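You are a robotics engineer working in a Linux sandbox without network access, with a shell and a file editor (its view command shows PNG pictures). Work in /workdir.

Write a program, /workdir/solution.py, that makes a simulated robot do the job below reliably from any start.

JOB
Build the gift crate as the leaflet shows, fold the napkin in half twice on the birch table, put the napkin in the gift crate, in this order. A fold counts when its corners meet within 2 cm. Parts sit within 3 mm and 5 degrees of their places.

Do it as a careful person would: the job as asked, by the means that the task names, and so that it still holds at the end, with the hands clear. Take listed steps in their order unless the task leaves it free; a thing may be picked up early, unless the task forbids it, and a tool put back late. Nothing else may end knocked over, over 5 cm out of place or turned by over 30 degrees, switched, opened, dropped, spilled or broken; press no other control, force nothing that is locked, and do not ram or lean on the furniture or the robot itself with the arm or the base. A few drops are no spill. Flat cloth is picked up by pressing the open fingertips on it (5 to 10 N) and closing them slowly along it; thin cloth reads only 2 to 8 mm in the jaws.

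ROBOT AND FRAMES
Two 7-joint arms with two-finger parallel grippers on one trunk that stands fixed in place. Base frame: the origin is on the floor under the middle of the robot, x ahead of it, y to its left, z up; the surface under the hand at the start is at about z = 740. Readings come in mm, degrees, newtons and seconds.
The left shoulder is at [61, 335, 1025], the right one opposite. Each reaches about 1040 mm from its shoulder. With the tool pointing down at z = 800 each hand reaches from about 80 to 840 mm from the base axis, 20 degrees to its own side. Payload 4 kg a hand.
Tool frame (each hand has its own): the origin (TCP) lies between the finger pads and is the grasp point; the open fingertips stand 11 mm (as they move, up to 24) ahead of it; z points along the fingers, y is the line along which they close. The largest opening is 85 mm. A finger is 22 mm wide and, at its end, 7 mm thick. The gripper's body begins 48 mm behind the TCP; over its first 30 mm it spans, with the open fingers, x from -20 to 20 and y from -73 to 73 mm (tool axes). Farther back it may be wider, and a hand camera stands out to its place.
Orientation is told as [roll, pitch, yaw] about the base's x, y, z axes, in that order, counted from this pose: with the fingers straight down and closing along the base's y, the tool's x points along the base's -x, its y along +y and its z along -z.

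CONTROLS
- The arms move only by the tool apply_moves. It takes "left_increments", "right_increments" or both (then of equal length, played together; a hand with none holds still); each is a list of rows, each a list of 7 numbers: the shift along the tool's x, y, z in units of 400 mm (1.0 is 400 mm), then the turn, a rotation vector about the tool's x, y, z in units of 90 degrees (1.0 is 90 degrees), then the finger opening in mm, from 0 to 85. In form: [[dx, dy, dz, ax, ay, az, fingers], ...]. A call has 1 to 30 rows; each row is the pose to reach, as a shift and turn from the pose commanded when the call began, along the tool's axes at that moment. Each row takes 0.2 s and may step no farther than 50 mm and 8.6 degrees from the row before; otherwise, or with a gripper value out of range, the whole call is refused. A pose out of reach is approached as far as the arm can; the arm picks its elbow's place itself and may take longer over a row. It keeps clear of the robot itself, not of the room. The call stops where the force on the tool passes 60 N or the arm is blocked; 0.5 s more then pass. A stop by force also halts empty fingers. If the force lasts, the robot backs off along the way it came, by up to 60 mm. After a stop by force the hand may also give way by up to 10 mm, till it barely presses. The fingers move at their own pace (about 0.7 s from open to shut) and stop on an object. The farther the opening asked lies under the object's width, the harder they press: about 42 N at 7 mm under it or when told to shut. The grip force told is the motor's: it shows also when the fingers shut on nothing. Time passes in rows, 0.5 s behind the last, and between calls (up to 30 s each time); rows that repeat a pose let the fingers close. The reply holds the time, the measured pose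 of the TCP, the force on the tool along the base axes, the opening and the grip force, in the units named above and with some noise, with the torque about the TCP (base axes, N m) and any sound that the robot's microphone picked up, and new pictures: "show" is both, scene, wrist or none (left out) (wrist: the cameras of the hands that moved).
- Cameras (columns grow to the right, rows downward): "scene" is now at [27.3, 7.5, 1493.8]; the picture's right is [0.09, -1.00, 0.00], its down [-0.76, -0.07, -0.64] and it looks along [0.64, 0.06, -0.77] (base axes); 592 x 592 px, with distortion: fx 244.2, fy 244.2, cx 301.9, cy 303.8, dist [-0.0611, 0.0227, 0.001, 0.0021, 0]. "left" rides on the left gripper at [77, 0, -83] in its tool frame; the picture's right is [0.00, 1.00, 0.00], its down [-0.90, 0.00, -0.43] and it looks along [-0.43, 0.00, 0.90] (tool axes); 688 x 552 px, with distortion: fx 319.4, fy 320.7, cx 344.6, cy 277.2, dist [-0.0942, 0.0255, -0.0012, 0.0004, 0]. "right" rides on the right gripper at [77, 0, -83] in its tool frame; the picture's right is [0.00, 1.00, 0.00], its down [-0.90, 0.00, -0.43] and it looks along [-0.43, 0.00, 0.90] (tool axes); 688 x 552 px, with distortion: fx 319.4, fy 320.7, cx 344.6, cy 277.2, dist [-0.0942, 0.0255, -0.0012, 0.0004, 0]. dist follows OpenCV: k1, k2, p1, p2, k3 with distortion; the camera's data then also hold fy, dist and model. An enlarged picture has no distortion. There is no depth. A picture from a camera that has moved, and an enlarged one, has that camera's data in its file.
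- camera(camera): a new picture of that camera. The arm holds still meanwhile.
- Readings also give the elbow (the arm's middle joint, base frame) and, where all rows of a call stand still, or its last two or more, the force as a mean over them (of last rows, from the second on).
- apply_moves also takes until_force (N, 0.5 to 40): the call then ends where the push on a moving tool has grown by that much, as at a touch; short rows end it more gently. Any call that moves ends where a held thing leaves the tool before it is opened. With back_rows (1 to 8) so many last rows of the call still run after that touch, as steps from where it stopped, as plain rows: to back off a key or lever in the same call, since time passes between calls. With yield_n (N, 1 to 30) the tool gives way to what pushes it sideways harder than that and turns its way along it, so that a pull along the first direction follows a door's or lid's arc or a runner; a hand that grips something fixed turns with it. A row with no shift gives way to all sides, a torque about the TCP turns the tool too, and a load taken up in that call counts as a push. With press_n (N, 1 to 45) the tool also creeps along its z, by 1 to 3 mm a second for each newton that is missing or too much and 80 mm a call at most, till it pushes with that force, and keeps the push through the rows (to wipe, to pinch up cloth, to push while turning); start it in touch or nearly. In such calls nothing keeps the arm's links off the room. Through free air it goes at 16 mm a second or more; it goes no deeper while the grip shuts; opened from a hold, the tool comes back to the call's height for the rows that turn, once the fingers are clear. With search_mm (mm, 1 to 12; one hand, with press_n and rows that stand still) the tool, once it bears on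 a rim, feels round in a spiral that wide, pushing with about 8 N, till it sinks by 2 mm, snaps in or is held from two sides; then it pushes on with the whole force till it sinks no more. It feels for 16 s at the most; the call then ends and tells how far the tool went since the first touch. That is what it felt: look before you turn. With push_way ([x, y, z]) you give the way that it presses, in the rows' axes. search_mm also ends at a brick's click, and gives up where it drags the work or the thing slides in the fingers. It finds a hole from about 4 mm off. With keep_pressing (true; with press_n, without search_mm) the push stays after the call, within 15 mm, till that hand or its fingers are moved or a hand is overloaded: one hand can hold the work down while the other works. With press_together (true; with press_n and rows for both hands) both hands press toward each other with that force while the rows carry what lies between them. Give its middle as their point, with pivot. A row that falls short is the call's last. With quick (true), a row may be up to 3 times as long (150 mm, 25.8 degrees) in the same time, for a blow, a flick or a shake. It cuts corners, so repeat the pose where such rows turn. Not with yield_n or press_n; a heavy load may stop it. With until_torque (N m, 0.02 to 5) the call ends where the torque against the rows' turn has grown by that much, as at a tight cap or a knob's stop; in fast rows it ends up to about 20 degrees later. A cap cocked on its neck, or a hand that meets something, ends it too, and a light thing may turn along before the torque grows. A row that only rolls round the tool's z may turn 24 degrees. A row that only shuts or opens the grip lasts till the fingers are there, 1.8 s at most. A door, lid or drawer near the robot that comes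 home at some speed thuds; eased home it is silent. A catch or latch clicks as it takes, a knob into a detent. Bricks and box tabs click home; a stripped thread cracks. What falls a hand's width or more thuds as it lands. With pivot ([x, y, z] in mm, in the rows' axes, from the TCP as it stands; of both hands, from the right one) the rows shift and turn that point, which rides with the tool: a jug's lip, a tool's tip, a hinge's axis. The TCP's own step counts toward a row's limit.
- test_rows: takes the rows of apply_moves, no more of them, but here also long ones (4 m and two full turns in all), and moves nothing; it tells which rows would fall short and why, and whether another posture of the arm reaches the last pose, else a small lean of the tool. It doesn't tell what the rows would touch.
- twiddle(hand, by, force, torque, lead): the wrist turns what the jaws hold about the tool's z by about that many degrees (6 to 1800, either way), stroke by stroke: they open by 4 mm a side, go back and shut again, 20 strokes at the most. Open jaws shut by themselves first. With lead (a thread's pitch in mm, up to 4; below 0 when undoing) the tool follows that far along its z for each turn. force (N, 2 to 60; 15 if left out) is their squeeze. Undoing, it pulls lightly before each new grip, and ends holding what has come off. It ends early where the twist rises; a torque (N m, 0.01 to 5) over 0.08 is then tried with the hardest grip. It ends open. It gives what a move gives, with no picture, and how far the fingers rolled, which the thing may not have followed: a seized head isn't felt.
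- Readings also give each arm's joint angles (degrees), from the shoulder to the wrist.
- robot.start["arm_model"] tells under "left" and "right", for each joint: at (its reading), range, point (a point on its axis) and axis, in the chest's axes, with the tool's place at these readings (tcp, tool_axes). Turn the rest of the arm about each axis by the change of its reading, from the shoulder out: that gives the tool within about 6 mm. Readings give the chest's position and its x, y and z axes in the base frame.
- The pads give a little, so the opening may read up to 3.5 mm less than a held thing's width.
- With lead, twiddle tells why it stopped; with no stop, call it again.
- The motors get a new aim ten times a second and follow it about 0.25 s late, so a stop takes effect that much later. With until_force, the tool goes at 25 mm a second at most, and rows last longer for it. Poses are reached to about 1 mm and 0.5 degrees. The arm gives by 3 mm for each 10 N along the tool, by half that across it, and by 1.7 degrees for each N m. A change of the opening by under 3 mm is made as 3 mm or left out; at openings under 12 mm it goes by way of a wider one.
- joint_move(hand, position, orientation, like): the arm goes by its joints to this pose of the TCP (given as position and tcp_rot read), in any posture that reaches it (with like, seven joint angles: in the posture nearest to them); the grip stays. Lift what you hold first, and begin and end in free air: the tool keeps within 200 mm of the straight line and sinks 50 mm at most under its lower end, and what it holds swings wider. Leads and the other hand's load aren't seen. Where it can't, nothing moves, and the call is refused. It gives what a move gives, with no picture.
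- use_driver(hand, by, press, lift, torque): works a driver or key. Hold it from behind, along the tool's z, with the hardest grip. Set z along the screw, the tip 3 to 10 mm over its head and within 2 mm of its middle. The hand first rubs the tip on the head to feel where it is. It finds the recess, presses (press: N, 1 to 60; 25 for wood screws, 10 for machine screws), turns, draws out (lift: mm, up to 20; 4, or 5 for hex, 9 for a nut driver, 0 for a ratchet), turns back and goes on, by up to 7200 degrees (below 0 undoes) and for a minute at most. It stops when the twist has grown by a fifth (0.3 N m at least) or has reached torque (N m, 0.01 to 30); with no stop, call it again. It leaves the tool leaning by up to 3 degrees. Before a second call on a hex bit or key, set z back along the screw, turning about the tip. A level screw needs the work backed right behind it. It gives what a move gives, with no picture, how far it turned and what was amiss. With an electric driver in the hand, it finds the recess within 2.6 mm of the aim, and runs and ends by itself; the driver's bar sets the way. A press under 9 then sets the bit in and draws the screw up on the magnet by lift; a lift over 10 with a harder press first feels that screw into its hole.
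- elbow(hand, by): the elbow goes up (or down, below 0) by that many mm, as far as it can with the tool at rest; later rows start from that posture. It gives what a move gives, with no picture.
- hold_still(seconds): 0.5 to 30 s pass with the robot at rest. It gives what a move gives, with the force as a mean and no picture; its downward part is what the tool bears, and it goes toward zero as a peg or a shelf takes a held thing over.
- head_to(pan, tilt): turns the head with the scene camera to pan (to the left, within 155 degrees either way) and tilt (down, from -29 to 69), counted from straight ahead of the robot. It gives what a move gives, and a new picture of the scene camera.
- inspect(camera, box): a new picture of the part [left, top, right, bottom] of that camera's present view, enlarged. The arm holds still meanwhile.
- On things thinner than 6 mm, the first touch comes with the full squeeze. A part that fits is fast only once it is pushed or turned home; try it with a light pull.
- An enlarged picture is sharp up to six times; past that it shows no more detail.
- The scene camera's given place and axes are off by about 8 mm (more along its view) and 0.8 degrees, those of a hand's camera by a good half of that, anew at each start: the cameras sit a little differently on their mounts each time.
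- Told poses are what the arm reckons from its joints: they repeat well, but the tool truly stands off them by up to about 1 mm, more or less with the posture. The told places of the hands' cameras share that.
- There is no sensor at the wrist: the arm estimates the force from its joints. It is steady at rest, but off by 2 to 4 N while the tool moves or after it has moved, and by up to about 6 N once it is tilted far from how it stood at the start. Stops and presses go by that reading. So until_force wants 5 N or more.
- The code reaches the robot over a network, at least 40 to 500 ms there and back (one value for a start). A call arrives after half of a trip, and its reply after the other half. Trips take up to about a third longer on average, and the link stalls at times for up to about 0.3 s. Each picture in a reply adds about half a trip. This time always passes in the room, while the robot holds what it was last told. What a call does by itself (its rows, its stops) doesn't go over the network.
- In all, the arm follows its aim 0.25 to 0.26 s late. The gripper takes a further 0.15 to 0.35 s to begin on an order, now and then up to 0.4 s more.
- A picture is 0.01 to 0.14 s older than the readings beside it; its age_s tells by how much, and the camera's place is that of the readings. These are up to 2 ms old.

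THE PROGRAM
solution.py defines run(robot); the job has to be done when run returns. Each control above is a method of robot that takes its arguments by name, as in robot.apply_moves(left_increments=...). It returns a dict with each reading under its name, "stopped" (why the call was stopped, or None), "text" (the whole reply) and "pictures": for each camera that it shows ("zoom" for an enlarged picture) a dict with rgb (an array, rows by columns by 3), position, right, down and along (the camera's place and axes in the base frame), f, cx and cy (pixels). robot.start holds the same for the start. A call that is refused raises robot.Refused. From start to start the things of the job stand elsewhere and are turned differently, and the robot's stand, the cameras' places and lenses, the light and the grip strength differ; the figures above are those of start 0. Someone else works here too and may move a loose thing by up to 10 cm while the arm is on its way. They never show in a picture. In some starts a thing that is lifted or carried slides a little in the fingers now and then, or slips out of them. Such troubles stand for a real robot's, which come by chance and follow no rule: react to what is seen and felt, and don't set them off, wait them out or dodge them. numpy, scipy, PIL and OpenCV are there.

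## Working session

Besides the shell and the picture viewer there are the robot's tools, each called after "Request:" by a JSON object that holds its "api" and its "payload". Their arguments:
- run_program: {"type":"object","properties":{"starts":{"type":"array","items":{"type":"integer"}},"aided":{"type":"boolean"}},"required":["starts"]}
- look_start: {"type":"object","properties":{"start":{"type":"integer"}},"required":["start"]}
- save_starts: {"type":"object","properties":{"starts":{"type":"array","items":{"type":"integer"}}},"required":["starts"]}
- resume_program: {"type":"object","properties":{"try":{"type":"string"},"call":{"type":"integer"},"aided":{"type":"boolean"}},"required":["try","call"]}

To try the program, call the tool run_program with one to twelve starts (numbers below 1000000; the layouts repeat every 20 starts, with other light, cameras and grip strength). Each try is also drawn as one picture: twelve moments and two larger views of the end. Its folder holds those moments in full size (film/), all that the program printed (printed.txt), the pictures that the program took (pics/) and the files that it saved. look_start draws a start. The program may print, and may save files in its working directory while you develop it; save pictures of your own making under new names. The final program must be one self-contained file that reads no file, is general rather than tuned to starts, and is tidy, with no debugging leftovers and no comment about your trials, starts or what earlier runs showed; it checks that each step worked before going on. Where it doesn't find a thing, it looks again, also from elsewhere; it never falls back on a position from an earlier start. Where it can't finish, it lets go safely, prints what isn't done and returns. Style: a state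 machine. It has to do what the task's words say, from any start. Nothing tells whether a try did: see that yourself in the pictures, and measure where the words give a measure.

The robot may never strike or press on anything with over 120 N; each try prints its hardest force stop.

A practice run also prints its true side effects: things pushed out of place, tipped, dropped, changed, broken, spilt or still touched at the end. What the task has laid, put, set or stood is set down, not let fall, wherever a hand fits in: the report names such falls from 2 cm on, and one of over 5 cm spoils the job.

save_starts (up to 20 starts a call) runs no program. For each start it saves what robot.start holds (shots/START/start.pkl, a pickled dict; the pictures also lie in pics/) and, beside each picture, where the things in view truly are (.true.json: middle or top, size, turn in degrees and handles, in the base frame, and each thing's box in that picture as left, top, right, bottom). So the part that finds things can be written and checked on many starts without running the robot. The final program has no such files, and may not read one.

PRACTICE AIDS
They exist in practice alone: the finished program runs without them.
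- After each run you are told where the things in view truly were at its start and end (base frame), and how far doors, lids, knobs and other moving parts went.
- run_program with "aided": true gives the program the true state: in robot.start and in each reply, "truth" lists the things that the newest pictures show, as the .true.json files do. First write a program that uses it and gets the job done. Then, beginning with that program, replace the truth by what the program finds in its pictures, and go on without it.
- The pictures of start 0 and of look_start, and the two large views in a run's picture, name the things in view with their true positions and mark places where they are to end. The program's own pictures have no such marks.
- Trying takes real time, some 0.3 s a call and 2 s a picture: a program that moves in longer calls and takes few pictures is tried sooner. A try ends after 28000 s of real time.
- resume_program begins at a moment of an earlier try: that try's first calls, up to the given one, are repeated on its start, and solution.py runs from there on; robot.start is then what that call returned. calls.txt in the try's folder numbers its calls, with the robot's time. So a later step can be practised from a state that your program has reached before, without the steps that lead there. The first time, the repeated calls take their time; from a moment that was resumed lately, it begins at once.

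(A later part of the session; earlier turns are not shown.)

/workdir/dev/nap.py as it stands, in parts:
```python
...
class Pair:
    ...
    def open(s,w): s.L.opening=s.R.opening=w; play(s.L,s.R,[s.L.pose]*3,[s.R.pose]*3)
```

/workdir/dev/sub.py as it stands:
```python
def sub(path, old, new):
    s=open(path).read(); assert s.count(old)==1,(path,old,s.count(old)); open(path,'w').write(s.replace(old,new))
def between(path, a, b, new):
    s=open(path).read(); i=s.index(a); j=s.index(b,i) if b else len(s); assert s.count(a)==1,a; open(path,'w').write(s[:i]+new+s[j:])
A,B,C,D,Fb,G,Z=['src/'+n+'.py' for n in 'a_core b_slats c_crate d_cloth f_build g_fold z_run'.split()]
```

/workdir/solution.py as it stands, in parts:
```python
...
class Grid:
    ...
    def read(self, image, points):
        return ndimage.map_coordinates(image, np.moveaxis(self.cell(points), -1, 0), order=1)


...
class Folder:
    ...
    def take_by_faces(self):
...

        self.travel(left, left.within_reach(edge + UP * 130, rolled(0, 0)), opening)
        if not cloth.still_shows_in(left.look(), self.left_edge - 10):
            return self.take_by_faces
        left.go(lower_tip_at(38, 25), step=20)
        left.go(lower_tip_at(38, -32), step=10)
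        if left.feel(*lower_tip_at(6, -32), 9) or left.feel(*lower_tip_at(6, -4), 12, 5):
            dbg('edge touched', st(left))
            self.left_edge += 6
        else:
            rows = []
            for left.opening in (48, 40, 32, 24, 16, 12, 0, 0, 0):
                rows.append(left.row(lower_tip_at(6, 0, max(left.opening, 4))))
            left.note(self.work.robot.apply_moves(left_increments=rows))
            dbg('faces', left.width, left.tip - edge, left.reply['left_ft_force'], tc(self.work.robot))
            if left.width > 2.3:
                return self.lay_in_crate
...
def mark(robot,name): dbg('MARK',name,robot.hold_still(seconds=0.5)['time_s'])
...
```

Request:
{"api": "run_program", "payload": {"starts": [450,459,445,462,466,451], "aided": true}}

```text
start 450: the program ran to its end; ended at 356 s after 173 calls; force stops 0; side effects: none; picture: runs/146_start450/film.png
truly, at the start (base frame, mm): gift crate middle [420.0, -177.0, 770.0], turned -98.0 degrees; purple slat middle [248.0, -468.0, 752.0], turned -90.0 degrees; purple slat middle [284.0, -470.0, 752.0], turned -90.0 degrees; orange slat middle [461.0, -468.0, 752.0], turned -90.0 degrees; orange slat middle [497.0, -470.0, 752.0], turned -90.0 degrees; purple slat middle [319.0, -472.0, 752.0], turned -90.0 degrees; purple slat middle [355.0, -468.0, 752.0], turned -90.0 degrees; orange slat middle [532.0, -472.0, 752.0], turned -90.0 degrees; orange slat middle [664.0, -395.0, 749.0], turned -158.0 degrees; purple slat middle [390.0, -470.0, 752.0], turned -90.0 degrees; purple slat middle [426.0, -472.0, 752.0], turned -90.0 degrees; napkin middle [659.0, 277.0, 759.0], its own corners [[610.0, 387.0, 745.0], [558.0, 213.0, 756.0], [705.0, 164.0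, 745.0], [762.0, 337.0, 745.0]], 30% lying open; birch table top [498.0, -50.0, 740.0], turned -90.0 degrees; gift crate top [420.0, -177.0, 751.0], turned -98.0 degrees; slat board middle [408.0, -470.0, 744.0], turned -90.0 degrees; crate leaflet middle [675.0, -98.0, 873.0], turned -89.0 degrees
truly, at the end (base frame, mm): gift crate middle [420.0, -177.0, 770.0], turned -98.0 degrees; purple slat middle [248.0, -468.0, 752.0], turned -90.0 degrees; purple slat middle [284.0, -470.0, 752.0], turned -90.0 degrees; orange slat middle [461.0, -468.0, 752.0], turned -90.0 degrees; orange slat middle [497.0, -470.0, 752.0], turned -90.0 degrees; purple slat middle [319.0, -472.0, 752.0], turned -90.0 degrees; purple slat middle [355.0, -468.0, 752.0], turned -90.0 degrees; orange slat middle [532.0, -472.0, 752.0], turned -90.0 degrees; orange slat middle [664.0, -395.0, 749.0], turned -158.0 degrees; purple slat middle [390.0, -470.0, 752.0], turned -90.0 degrees; purple slat middle [426.0, -472.0, 752.0], turned -90.0 degrees; napkin middle [425.0, -164.0, 757.0], its own corners [[508.0, -94.0, 754.0], [511.0, -99.0, 754.0], [501.0, -101.0, 759.0], [503.0, -95.0, 752.0]], 24% lying open; birch table top [498.0, -50.0, 740.0], turned -90.0 degrees; gift crate top [420.0, -177.0, 751.0], turned -98.0 degrees; crate leaflet middle [675.0, -98.0, 873.0], turned -89.0 degrees; slat board middle [408.0, -470.0, 744.0], turned -90.0 degrees

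start 459: the program ran to its end; ended at 558 s after 273 calls; force stops 0; side effects: none; picture: runs/146_start459/film.png
truly, at the start (base frame, mm): gift crate middle [451.0, -59.0, 770.0], turned -77.0 degrees; purple slat middle [298.0, -368.0, 752.0], turned -90.0 degrees; purple slat middle [334.0, -370.0, 752.0], turned -90.0 degrees; orange slat middle [511.0, -368.0, 752.0], turned -90.0 degrees; orange slat middle [547.0, -370.0, 752.0], turned -90.0 degrees; purple slat middle [369.0, -372.0, 752.0], turned -90.0 degrees; purple slat middle [405.0, -368.0, 752.0], turned -90.0 degrees; orange slat middle [739.0, -351.0, 744.0], turned 67.0 degrees; orange slat middle [602.0, -467.0, 752.0], turned 78.0 degrees; purple slat middle [440.0, -370.0, 752.0], turned -90.0 degrees; purple slat middle [476.0, -372.0, 752.0], turned -90.0 degrees; napkin middle [723.0, 342.0, 759.0], its own corners [[662.0, 445.0, 745.0], [630.0, 266.0, 756.0], [782.0, 235.0, 745.0], [818.0, 413.0, 745.0]], 30% lying open; birch table top [548.0, 50.0, 740.0], turned -90.0 degrees; gift crate top [451.0, -59.0, 751.0], turned -77.0 degrees; slat board middle [458.0, -370.0, 744.0], turned -90.0 degrees; crate leaflet middle [713.0, -3.0, 873.0], turned -87.0 degrees
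truly, at the end (base frame, mm): gift crate middle [451.0, -59.0, 770.0], turned -77.0 degrees; purple slat middle [298.0, -368.0, 752.0], turned -90.0 degrees; purple slat middle [334.0, -370.0, 752.0], turned -90.0 degrees; orange slat middle [511.0, -368.0, 752.0], turned -90.0 degrees; orange slat middle [547.0, -370.0, 752.0], turned -90.0 degrees; purple slat middle [369.0, -372.0, 752.0], turned -90.0 degrees; purple slat middle [405.0, -368.0, 752.0], turned -90.0 degrees; orange slat middle [739.0, -351.0, 744.0], turned 67.0 degrees; orange slat middle [602.0, -467.0, 752.0], turned 78.0 degrees; purple slat middle [440.0, -370.0, 752.0], turned -90.0 degrees; purple slat middle [476.0, -372.0, 752.0], turned -90.0 degrees; napkin middle [459.0, -47.0, 757.0], its own corners [[516.0, 46.0, 753.0], [514.0, 40.0, 754.0], [500.0, 36.0, 758.0], [512.0, 40.0, 752.0]], 22% lying open; birch table top [548.0, 50.0, 740.0], turned -90.0 degrees; gift crate top [451.0, -59.0, 751.0], turned -77.0 degrees; crate leaflet middle [713.0, -3.0, 873.0], turned -87.0 degrees; slat board middle [458.0, -370.0, 744.0], turned -90.0 degrees

start 445: the program ran to its end; ended at 375 s after 175 calls; force stops 0; side effects: none; picture: runs/146_start445/film.png
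truly, at the start (base frame, mm): gift crate middle [404.0, -109.0, 770.0], turned -85.0 degrees; purple slat middle [240.0, -425.0, 752.0], turned -89.0 degrees; purple slat middle [276.0, -426.0, 752.0], turned -89.0 degrees; orange slat middle [453.0, -419.0, 752.0], turned -89.0 degrees; orange slat middle [514.0, -470.0, 752.0], turned -94.0 degrees; purple slat middle [312.0, -427.0, 752.0], turned -89.0 degrees; purple slat middle [347.0, -422.0, 752.0], turned -89.0 degrees; orange slat middle [696.0, -446.0, 744.0], turned -106.0 degrees; orange slat middle [560.0, -417.0, 752.0], turned -89.0 degrees; purple slat middle [382.0, -423.0, 752.0], turned -89.0 degrees; purple slat middle [418.0, -424.0, 752.0], turned -89.0 degrees; napkin middle [629.0, 319.0, 759.0], its own corners [[518.0, 365.0, 745.0], [600.0, 203.0, 756.0], [740.0, 269.0, 745.0], [662.0, 433.0, 745.0]], 30% lying open; birch table top [498.0, 0.0, 740.0], turned -90.0 degrees; gift crate top [404.0, -109.0, 751.0], turned -85.0 degrees; crate leaflet middle [654.0, -57.0, 873.0], turned -88.0 degrees; slat board middle [400.0, -423.0, 744.0], turned -89.0 degrees
truly, at the end (base frame, mm): gift crate middle [404.0, -109.0, 770.0], turned -85.0 degrees; purple slat middle [240.0, -425.0, 752.0], turned -89.0 degrees; purple slat middle [276.0, -426.0, 752.0], turned -89.0 degrees; orange slat middle [453.0, -419.0, 752.0], turned -89.0 degrees; orange slat middle [514.0, -470.0, 752.0], turned -94.0 degrees; purple slat middle [312.0, -427.0, 752.0], turned -89.0 degrees; purple slat middle [347.0, -422.0, 752.0], turned -89.0 degrees; orange slat middle [696.0, -446.0, 744.0], turned -106.0 degrees; orange slat middle [560.0, -417.0, 752.0], turned -89.0 degrees; purple slat middle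 [382.0, -423.0, 752.0], turned -89.0 degrees; purple slat middle [418.0, -424.0, 752.0], turned -89.0 degrees; napkin middle [406.0, -99.0, 755.0], its own corners [[481.0, -13.0, 753.0], [481.0, -21.0, 754.0], [469.0, -21.0, 756.0], [474.0, -13.0, 752.0]], 27% lying open; birch table top [498.0, 0.0, 740.0], turned -90.0 degrees; gift crate top [404.0, -109.0, 751.0], turned -85.0 degrees; crate leaflet middle [654.0, -57.0, 873.0], turned -88.0 degrees; slat board middle [400.0, -423.0, 744.0], turned -89.0 degrees

start 462: the program ran to its end; ended at 357 s after 182 calls; force stops 0; side effects: none; picture: runs/146_start462/film.png
truly, at the start (base frame, mm): gift crate middle [412.0, -24.0, 770.0], turned -102.0 degrees; purple slat middle [248.0, -318.0, 752.0], turned -90.0 degrees; purple slat middle [284.0, -320.0, 752.0], turned -90.0 degrees; orange slat middle [461.0, -318.0, 752.0], turned -90.0 degrees; orange slat middle [673.0, -325.0, 744.0], turned 87.0 degrees; purple slat middle [319.0, -322.0, 752.0], turned -90.0 degrees; purple slat middle [355.0, -318.0, 752.0], turned -90.0 degrees; orange slat middle [532.0, -322.0, 752.0], turned -90.0 degrees; orange slat middle [568.0, -318.0, 752.0], turned -90.0 degrees; purple slat middle [390.0, -320.0, 752.0], turned -90.0 degrees; purple slat middle [426.0, -322.0, 752.0], turned -90.0 degrees; napkin middle [661.0, 436.0, 759.0], its own corners [[597.0, 538.0, 745.0], [570.0, 358.0, 756.0], [722.0, 331.0, 745.0], [754.0, 509.0, 745.0]], 30% lying open; birch table top [498.0, 100.0, 740.0], turned -90.0 degrees; gift crate top [412.0, -24.0, 751.0], turned -102.0 degrees; slat board middle [408.0, -320.0, 744.0], turned -90.0 degrees; crate leaflet middle [676.0, 55.0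, 873.0], turned -90.0 degrees
truly, at the end (base frame, mm): gift crate middle [333.0, -5.0, 770.0], turned -98.0 degrees; purple slat middle [248.0, -318.0, 752.0], turned -90.0 degrees; purple slat middle [284.0, -320.0, 752.0], turned -90.0 degrees; orange slat middle [461.0, -318.0, 752.0], turned -90.0 degrees; orange slat middle [673.0, -325.0, 744.0], turned 87.0 degrees; purple slat middle [319.0, -322.0, 752.0], turned -90.0 degrees; purple slat middle [355.0, -318.0, 752.0], turned -90.0 degrees; orange slat middle [532.0, -322.0, 752.0], turned -90.0 degrees; orange slat middle [568.0, -318.0, 752.0], turned -90.0 degrees; purple slat middle [390.0, -320.0, 752.0], turned -90.0 degrees; purple slat middle [426.0, -322.0, 752.0], turned -90.0 degrees; napkin middle [436.0, -3.0, 755.0], its own corners [[507.0, 72.0, 741.0], [511.0, 70.0, 741.0], [502.0, 65.0, 748.0], [499.0, 73.0, 741.0]], 22% lying open; birch table top [498.0, 100.0, 740.0], turned -90.0 degrees; gift crate top [333.0, -5.0, 751.0], turned -98.0 degrees; crate leaflet middle [676.0, 55.0, 873.0], turned -90.0 degrees; slat board middle [408.0, -320.0, 744.0], turned -90.0 degrees

start 466: the program ran to its end; ended at 394 s after 181 calls; force stops 0; side effects: none; picture: runs/146_start466/film.png
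truly, at the start (base frame, mm): gift crate middle [388.0, -170.0, 770.0], turned -110.0 degrees; purple slat middle [224.0, -502.0, 744.0], turned 88.0 degrees; purple slat middle [284.0, -470.0, 752.0], turned -90.0 degrees; orange slat middle [461.0, -468.0, 752.0], turned -90.0 degrees; orange slat middle [497.0, -470.0, 752.0], turned -90.0 degrees; purple slat middle [319.0, -472.0, 752.0], turned -90.0 degrees; purple slat middle [355.0, -468.0, 752.0], turned -90.0 degrees; orange slat middle [532.0, -472.0, 752.0], turned -90.0 degrees; orange slat middle [700.0, -472.0, 744.0], turned 117.0 degrees; purple slat middle [390.0, -470.0, 752.0], turned -90.0 degrees; purple slat middle [426.0, -472.0, 752.0], turned -90.0 degrees; napkin middle [656.0, 243.0, 759.0], its own corners [[577.0, 334.0, 745.0], [578.0, 152.0, 756.0], [732.0, 149.0, 745.0], [737.0, 330.0, 745.0]], 30% lying open; birch table top [498.0, -50.0, 740.0], turned -90.0 degrees; gift crate top [388.0, -170.0, 751.0], turned -110.0 degrees; slat board middle [408.0, -470.0, 744.0], turned -90.0 degrees; crate leaflet middle [677.0, -93.0, 873.0], turned -89.0 degrees
truly, at the end (base frame, mm): gift crate middle [388.0, -170.0, 770.0], turned -110.0 degrees; purple slat middle [224.0, -502.0, 744.0], turned 88.0 degrees; purple slat middle [284.0, -470.0, 752.0], turned -90.0 degrees; orange slat middle [461.0, -468.0, 752.0], turned -90.0 degrees; orange slat middle [497.0, -470.0, 752.0], turned -90.0 degrees; purple slat middle [319.0, -472.0, 752.0], turned -90.0 degrees; purple slat middle [355.0, -468.0, 752.0], turned -90.0 degrees; orange slat middle [532.0, -472.0, 752.0], turned -90.0 degrees; orange slat middle [700.0, -472.0, 744.0], turned 117.0 degrees; purple slat middle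 [390.0, -470.0, 752.0], turned -90.0 degrees; purple slat middle [426.0, -472.0, 752.0], turned -90.0 degrees; napkin middle [399.0, -169.0, 758.0], its own corners [[493.0, -122.0, 753.0], [492.0, -124.0, 754.0], [481.0, -120.0, 758.0], [489.0, -121.0, 752.0]], 22% lying open; birch table top [498.0, -50.0, 740.0], turned -90.0 degrees; gift crate top [388.0, -170.0, 751.0], turned -110.0 degrees; slat board middle [408.0, -470.0, 744.0], turned -90.0 degrees; crate leaflet middle [677.0, -93.0, 873.0], turned -89.0 degrees

start 451: the program ran to its end; ended at 331 s after 173 calls; force stops 0; side effects: none; picture: runs/146_start451/film.png
truly, at the start (base frame, mm): gift crate middle [453.0, -188.0, 770.0], turned -94.0 degrees; purple slat middle [293.0, -409.0, 752.0], turned -93.0 degrees; purple slat middle [334.0, -470.0, 752.0], turned -90.0 degrees; orange slat middle [511.0, -468.0, 752.0], turned -90.0 degrees; orange slat middle [547.0, -470.0, 752.0], turned -90.0 degrees; purple slat middle [365.0, -517.0, 752.0], turned 89.0 degrees; purple slat middle [405.0, -468.0, 752.0], turned -90.0 degrees; orange slat middle [582.0, -472.0, 752.0], turned -90.0 degrees; orange slat middle [708.0, -471.0, 744.0], turned 117.0 degrees; purple slat middle [440.0, -470.0, 752.0], turned -90.0 degrees; purple slat middle [476.0, -472.0, 752.0], turned -90.0 degrees; napkin middle [658.0, 317.0, 759.0], its own corners [[584.0, 412.0, 745.0], [576.0, 230.0, 756.0], [730.0, 219.0, 745.0], [743.0, 400.0, 745.0]], 30% lying open; birch table top [548.0, -50.0, 740.0], turned -90.0 degrees; gift crate top [453.0, -188.0, 751.0], turned -94.0 degrees; slat board middle [458.0, -470.0, 744.0], turned -90.0 degrees; crate leaflet middle [698.0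, -108.0, 873.0], turned -89.0 degrees
truly, at the end (base frame, mm): gift crate middle [453.0, -188.0, 770.0], turned -94.0 degrees; purple slat middle [293.0, -409.0, 752.0], turned -93.0 degrees; purple slat middle [334.0, -470.0, 752.0], turned -90.0 degrees; orange slat middle [511.0, -468.0, 752.0], turned -90.0 degrees; orange slat middle [547.0, -470.0, 752.0], turned -90.0 degrees; purple slat middle [365.0, -517.0, 752.0], turned 89.0 degrees; purple slat middle [405.0, -468.0, 752.0], turned -90.0 degrees; orange slat middle [582.0, -472.0, 752.0], turned -90.0 degrees; orange slat middle [708.0, -471.0, 744.0], turned 117.0 degrees; purple slat middle [440.0, -470.0, 752.0], turned -90.0 degrees; purple slat middle [476.0, -472.0, 752.0], turned -90.0 degrees; napkin middle [467.0, -176.0, 760.0], its own corners [[535.0, -99.0, 752.0], [538.0, -108.0, 754.0], [530.0, -110.0, 758.0], [525.0, -98.0, 752.0]], 22% lying open; birch table top [548.0, -50.0, 740.0], turned -90.0 degrees; gift crate top [453.0, -188.0, 751.0], turned -94.0 degrees; crate leaflet middle [698.0, -108.0, 873.0], turned -89.0 degrees; slat board middle [458.0, -470.0, 744.0], turned -90.0 degrees
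```

```bash
cd /workdir; bash dev/seq 146; grep -h -E "edge touched|^faces|^overhang|^refind" runs/146_*/log.txt | cut -c1-200; sed -n '/lay_in_crate/,$p' runs/146_start462/log.txt | cut -c1-200
```

```text
445 |N w3.8 |OK TROUBLE a slat has not stayed in its place all=18 all=15 all=18 all=15 
450 |N w4.0 |OK TROUBLE a slat has not stayed in its place all=16 all=11 all=14 all=11 
451 |N w4.0 |OK TROUBLE a slat has not stayed in its place all=15 all=8 all=9 all=17 
459 get_to_know draw_out spread_near spread_far pinch_middle pinch_middle spread_near spread_far pinch_middle lay_half w4.6 lay_quarter smooth_quarter slide_to_edge take_by_faces EDGE take_by_faces EDGE take_by_faces slide_to_edge take_by_faces lay_in_crate check_crate TROUBLE the napkin has not stayed flat and folded all=20 all=20 all=23 all=20 
462 |N w3.6 |OK TROUBLE a slat has not stayed in its place all=21 all=15 all=18 all=12 
466 |N w3.3 lay_quarter smooth_quarter slide_to_edge take_by_faces EDGE take_by_faces lay_in_crate check_crate TROUBLE a slat has not stayed in its place all=15 all=17 all=17 all=13 
overhang 18.762283015743037
faces 3.5 [-0.19  3.29  4.57] [1.3, -1.0, 8.0] T[[409, 609, 750], [406, 610, 753], [395, 608, 761], [402, 608, 748]] d03=7 d12=14 all=18
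refind [ -26.58 -163.53    0.  ] -9.0 0.09722222222222222
overhang 26.05309218321986
faces 3.5 [-0.42  2.48  4.08] [-0.9, -1.2, 9.7] T[[407, 558, 748], [405, 561, 753], [397, 558, 759], [402, 557, 747]] d03=5 d12=10 all=15
refind [ 62.59 -88.49   0.  ] 6.0 0.08198999387246592
overhang 26.94657220954673
faces 3.1 [0.22 3.22 4.74] [0.2, -1.7, 8.7] T[[453, 558, 751], [455, 561, 754], [447, 559, 757], [447, 559, 747]] d03=7 d12=9 all=11
refind [ -18.05 -122.5     0.  ] -3.0 0.11923525421707716
overhang 21.701178879475492
edge touched t=459.5 left p=[400.2 626.9 742. ] rot=[45.0, -0.3, 179.9] F=[-1.3, 2.1, -2.6] w=56.6 q=[-67, 71, -23, 65, -4, 83, 54] stop=stopped in row 3 (left hand): the force on the tool changed by 
overhang 15.726146300342407
edge touched t=481.4 left p=[399.2 632.1 747. ] rot=[44.6, 0.1, 179.8] F=[-1.8, 1.5, -2.5] w=56.2 q=[-68, 71, -25, 64, -3, 84, 53] stop=stopped in row 4 (left hand): the force on the tool changed by a
overhang 9.960551984605218
overhang 23.984110495324558
faces 2.7 [0.31 2.61 5.55] [-1.2, -2.5, 7.0] T[[468, 659, 752], [462, 660, 755], [448, 655, 764], [462, 656, 744]] d03=10 d12=17 all=24
refind [ -16.25 -143.29    0.  ] -15.0 0.09722222222222222
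overhang 20.186037127884106
faces 4.1 [0.55 3.89 4.57] [-4.4, -3.6, 8.6] T[[406, 712, 750], [409, 714, 756], [399, 705, 759], [399, 713, 749]] d03=7 d12=14 all=14
refind [-47.55 -43.24   0.  ] 30.0 0.046472389021037536
overhang 22.97138120754596
edge touched t=330.1 left p=[350.2 531.7 746.8] rot=[45.1, 0.1, -179.6] F=[-2.9, 1.8, -0.8] w=56.3 q=[-73, 64, -29, 92, -1, 65, 51] stop=stopped in row 4 (left hand): the force on the tool changed by 
overhang 17.867593717190402
faces 3.5 [0.29 2.24 4.83] [-0.7, -3.0, 12.1] T[[413, 551, 744], [409, 557, 751], [399, 556, 756], [409, 553, 743]] d03=5 d12=11 all=19
refind [ 13.79 -50.35   0.  ] 34.5 0.04389515040833273
- lay_in_crate
hang 2.9 T[[406, 601, 951], [410, 591, 954], [398, 581, 950], [400, 601, 951]] d03=6 d12=16 all=22
refind [-47.55 -43.24   0.  ] 30.0 0.046472389021037536
hang 2.9 T[[469, -130, 968], [471, -140, 972], [457, -149, 967], [463, -129, 968]] d03=6 d12=17 all=22
down 3.1 T[[504, 34, 778], [507, 26, 785], [496, 23, 785], [498, 35, 776]] d03=6 d12=11 all=16
IN T[[507, 72, 741], [511, 70, 741], [502, 65, 748], [499, 73, 741]] d03=8 d12=12 all=12 [412. -24. 751.] -12.0
- check_crate
cam [ 412.2 -102.4 1032.8]
END T[[507, 72, 741], [511, 70, 741], [502, 65, 748], [499, 73, 741]] d03=8 d12=12 all=12
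in crate 18450.0 12 127.69999999999999 148.20000000000002
TROUBLE a slat has not stayed in its place
```

```bash
cd /workdir && sed -n '/- pinch_middle/,/- take_by_faces/p' runs/146_start459/log.txt | cut -c1-190 | head -60; python3 - <<'F'
exec(open('dev/sub.py').read())
sub(G,'self.left_edge += 6','self.left_edge += 4')
F
python3 dev/strip.py; awk 'length>120' solution.py | head; diff keep/clean_142.py solution.py
```

```text
- pinch_middle
cam [ 423.3  227.1 1121.3]
survey 83502 64 (8, 8) [443. 329. 742.] 1 290 295 T[[279, 486, 741], [282, 180, 741], [595, 185, 745], [589, 499, 741]] d03=310 d12=313 all=443
MARK flat 157.7
hem [1.   0.02 0.  ] -0.0055694580078125 0.13062000274658203
hem [-0.02  1.    0.  ] 0.06646919250488281 0.009761333465576172
pinch at [[434.2, 465.4], [432.7, 197.9]]
hands gap 53.52874668379633
still 0 0
pinch [1.9, 0.0] T[[296, 494, 741], [295, 177, 741], [577, 180, 744], [576, 498, 741]] d03=280 d12=282 all=427
- pinch_middle
cam [ 423.6  229.1 1120.5]
survey 78504 61 (8, 8) [440. 329. 742.] -1 277 292 T[[286, 487, 741], [291, 178, 741], [570, 175, 744], [584, 492, 741]] d03=298 d12=279 all=429
MARK flat 222.4
- spread_near
cam [ 434.6  256.7 1151.7]
survey 78964 61 (8, 8) [439. 330. 742.] -1 277 293 T[[286, 487, 741], [291, 178, 741], [570, 175, 744], [584, 492, 741]] d03=298 d12=279 all=429
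lead 14 0
hands gap 97.98838430568264
dragged [array([289., 476., 741.]), array([288., 195., 741.])]
- spread_far
cam [ 434.6  258.1 1151.8]
survey 85372 64 (8, 8) [426. 330. 742.] -1 295 294 T[[263, 500, 742], [265, 180, 741], [571, 178, 744], [581, 492, 741]] d03=318 d12=306 all=446
hands gap 106.83979888123207
dragged [array([573., 476., 741.]), array([572., 193., 741.])]
- pinch_middle
cam [ 423.3  227.7 1121.9]
survey 85339 64 (8, 8) [440. 333. 742.] 1 294 295 T[[273, 500, 742], [281, 183, 741], [591, 187, 743], [589, 504, 741]] d03=316 d12=310 all=446
MARK flat 298.4
hem [1.   0.01 0.  ] -0.006271839141845703 0.1327528953552246
hem [-0.01  1.    0.  ] 0.07621455192565918 -0.0035419464111328125
pinch at [[433.5, 469.9], [430.5, 199.6]]
hands gap 56.33070658165907
still 0 0
pinch [1.5, 1.9] T[[291, 506, 742], [292, 184, 741], [576, 187, 743], [575, 503, 741]] d03=284 d12=284 all=428
- lay_half
carried [434. 336. 811.  90. 278.] [1.5, 1.9] [-1.2, 3.9] T[[323, 506, 742], [315, 189, 741], [540, 191, 743], [540, 502, 741]] d03=217 d12=225 all=385
carried [434. 336. 926.  90. 278.] [1.5, 1.9] [-1.4, 5.1] T[[435, 505, 781], [425, 187, 780], [437, 195, 783], [439, 497, 782]] d03=9 d12=15 all=318
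carried [239. 291. 925.  90. 278.] [1.5, 1.9] [-2.2, 3.9] T[[245, 460, 780], [236, 142, 778], [247, 149, 782], [251, 451, 780]] d03=11 d12=14 all=318
carried [516. 291. 746.  90. 278.] [1.5, 1.9] [-2.5, 4.6] 
- pinch_half
cam [ 442.2  184.5 1082.2]
survey 42441 32 (4, 8) [453. 293. 743.] -1 152 293 T[[371, 464, 742], [371, 142, 741], [374, 149, 741], [375, 457, 741]] d03=8 d12=8 all=322
MARK half 369.1
top length 71.1852111788961
top length 72.1934601109245
hem [0.02 1.   0.  ] 0.10345077514648438 -0.002262115478515625
ends [array([443.02, 446.78, 743.  ]), array([438.24, 146.71, 743.  ])] recess -3.7
still 0 0
plough 4.6 [440.7 169.  741.1] T[[369, 457, 743], [385, 140, 741], [384, 145, 741], [375, 454, 741]] d03=7 d12=5 all=317
- lay_quarter
over 4.6 T[[369, 459, 743], [377, 384, 761], [380, 387, 757], [375, 455, 741]] d03=7 d12=6 all=78
QUARTER T[[369, 458, 742], [368, 454, 743], [370, 438, 752], [375, 455, 741]] d03=7 d12=18 all=22
- smooth_quarter
cam [ 442.4  295.1 1025.3]
survey 20801 16 (4, 4) [445. 375. 745.] 4 142 144 T[[369, 458, 742], [368, 454, 743], [370, 438, 752], [375, 455, 741]] d03=7 d12=18 all=22
patted 1 T[[369, 459, 743], [368, 454, 743], [369, 439, 746], [375, 455, 741]] d03=7 d12=15 all=20
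- slide_to_edge
cam [ 446.2  299.1 1027.7]
survey 20865 14 (4, 4) [445. 375. 745.] 4 142 146 T[[369, 459, 743], [368, 454, 743], [369, 439, 746], [375, 455, 741]] d03=7 d12=15 all=20
unused local find_stand fit
attrs never read []
consts once ['INTER_LINEAR', 'BORDER_REPLICATE', 'MORPH_ELLIPSE', 'MORPH_CLOSE', 'RETR_EXTERNAL', 'CHAIN_APPROX_NONE', 'CC_STAT_AREA']
undefined set()
2077 lines; longest [118, 118, 118, 118, 118, 119, 119, 119, 119, 120, 120, 120]
20a21
> MOST_TRIES = 8      # of one state, while the job gets no farther
1418a1420
> MOST_PLEAT = 6.0        # over this, a kink props them open, and a layer may slip out
1789,1790c1791,1792
<         kinked = left.width > 6 and self.work.visits["pinch_half"] < 3
<         if left.width > LEAST_PLEAT and not kinked:
---
>         last_try = self.work.visits["pinch_half"] == MOST_TRIES
>         if left.width > LEAST_PLEAT and (left.width < MOST_PLEAT or last_try):
1801c1803
<         end = self.left_end - aside * (HALF_INSET + 6) - ahead * 7
---
>         end = self.left_end - aside * (HALF_INSET + 4) - ahead * 9
1845c1847,1850
<         """Grips what stands out over the edge, with one finger above it and one below."""
---
>         """Grips what stands out over the edge, with one finger above it and one below.
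> 
>         Where that one meets the table, the edge lies farther out than it was seen.
>         """
1866,1876c1871,1881
<         if left.feel(*lower_tip_at(6, -32), 9):
<             edge[1] += left.position[1] - lower_tip_at(0, -32)[0][1]
<         left.go(lower_tip_at(6, -4), step=5)
<         rows = []
<         for left.opening in (48, 40, 32, 24, 16, 12, 0, 0, 0):
<             rows.append(left.row(lower_tip_at(6, 0, max(left.opening, 4))))
<         left.note(self.work.robot.apply_moves(left_increments=rows))
<         if left.width > 2.3:
<             return self.lay_in_crate
<         left.grip(opening)
<         left.go(lower_tip_at(6, -32), lower_tip_at(38, -32), lower_tip_at(38, 25), step=10)
---
>         if left.feel(*lower_tip_at(6, -32), 9) or left.feel(*lower_tip_at(6, -4), 12, 5):
>             self.left_edge += 4
>         else:
>             rows = []
>             for left.opening in (48, 40, 32, 24, 16, 12, 0, 0, 0):
>                 rows.append(left.row(lower_tip_at(6, 0, max(left.opening, 4))))
>             left.note(self.work.robot.apply_moves(left_increments=rows))
>             if left.width > 2.3:
>                 return self.lay_in_crate
>             left.grip(opening)
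>         left.go(lower_tip_at(38, -32), lower_tip_at(38, 25), step=10)
2063c2068
<             if work.visits[state.__name__] > 8:
---
>             if work.visits[state.__name__] > MOST_TRIES:
```

```bash
cd /workdir && cp solution.py keep/clean_147.py && cp -r src keep/src_147 && grep -c "dbg\|mark(" solution.py; python3 -c "import solution"
```

```text
0
```

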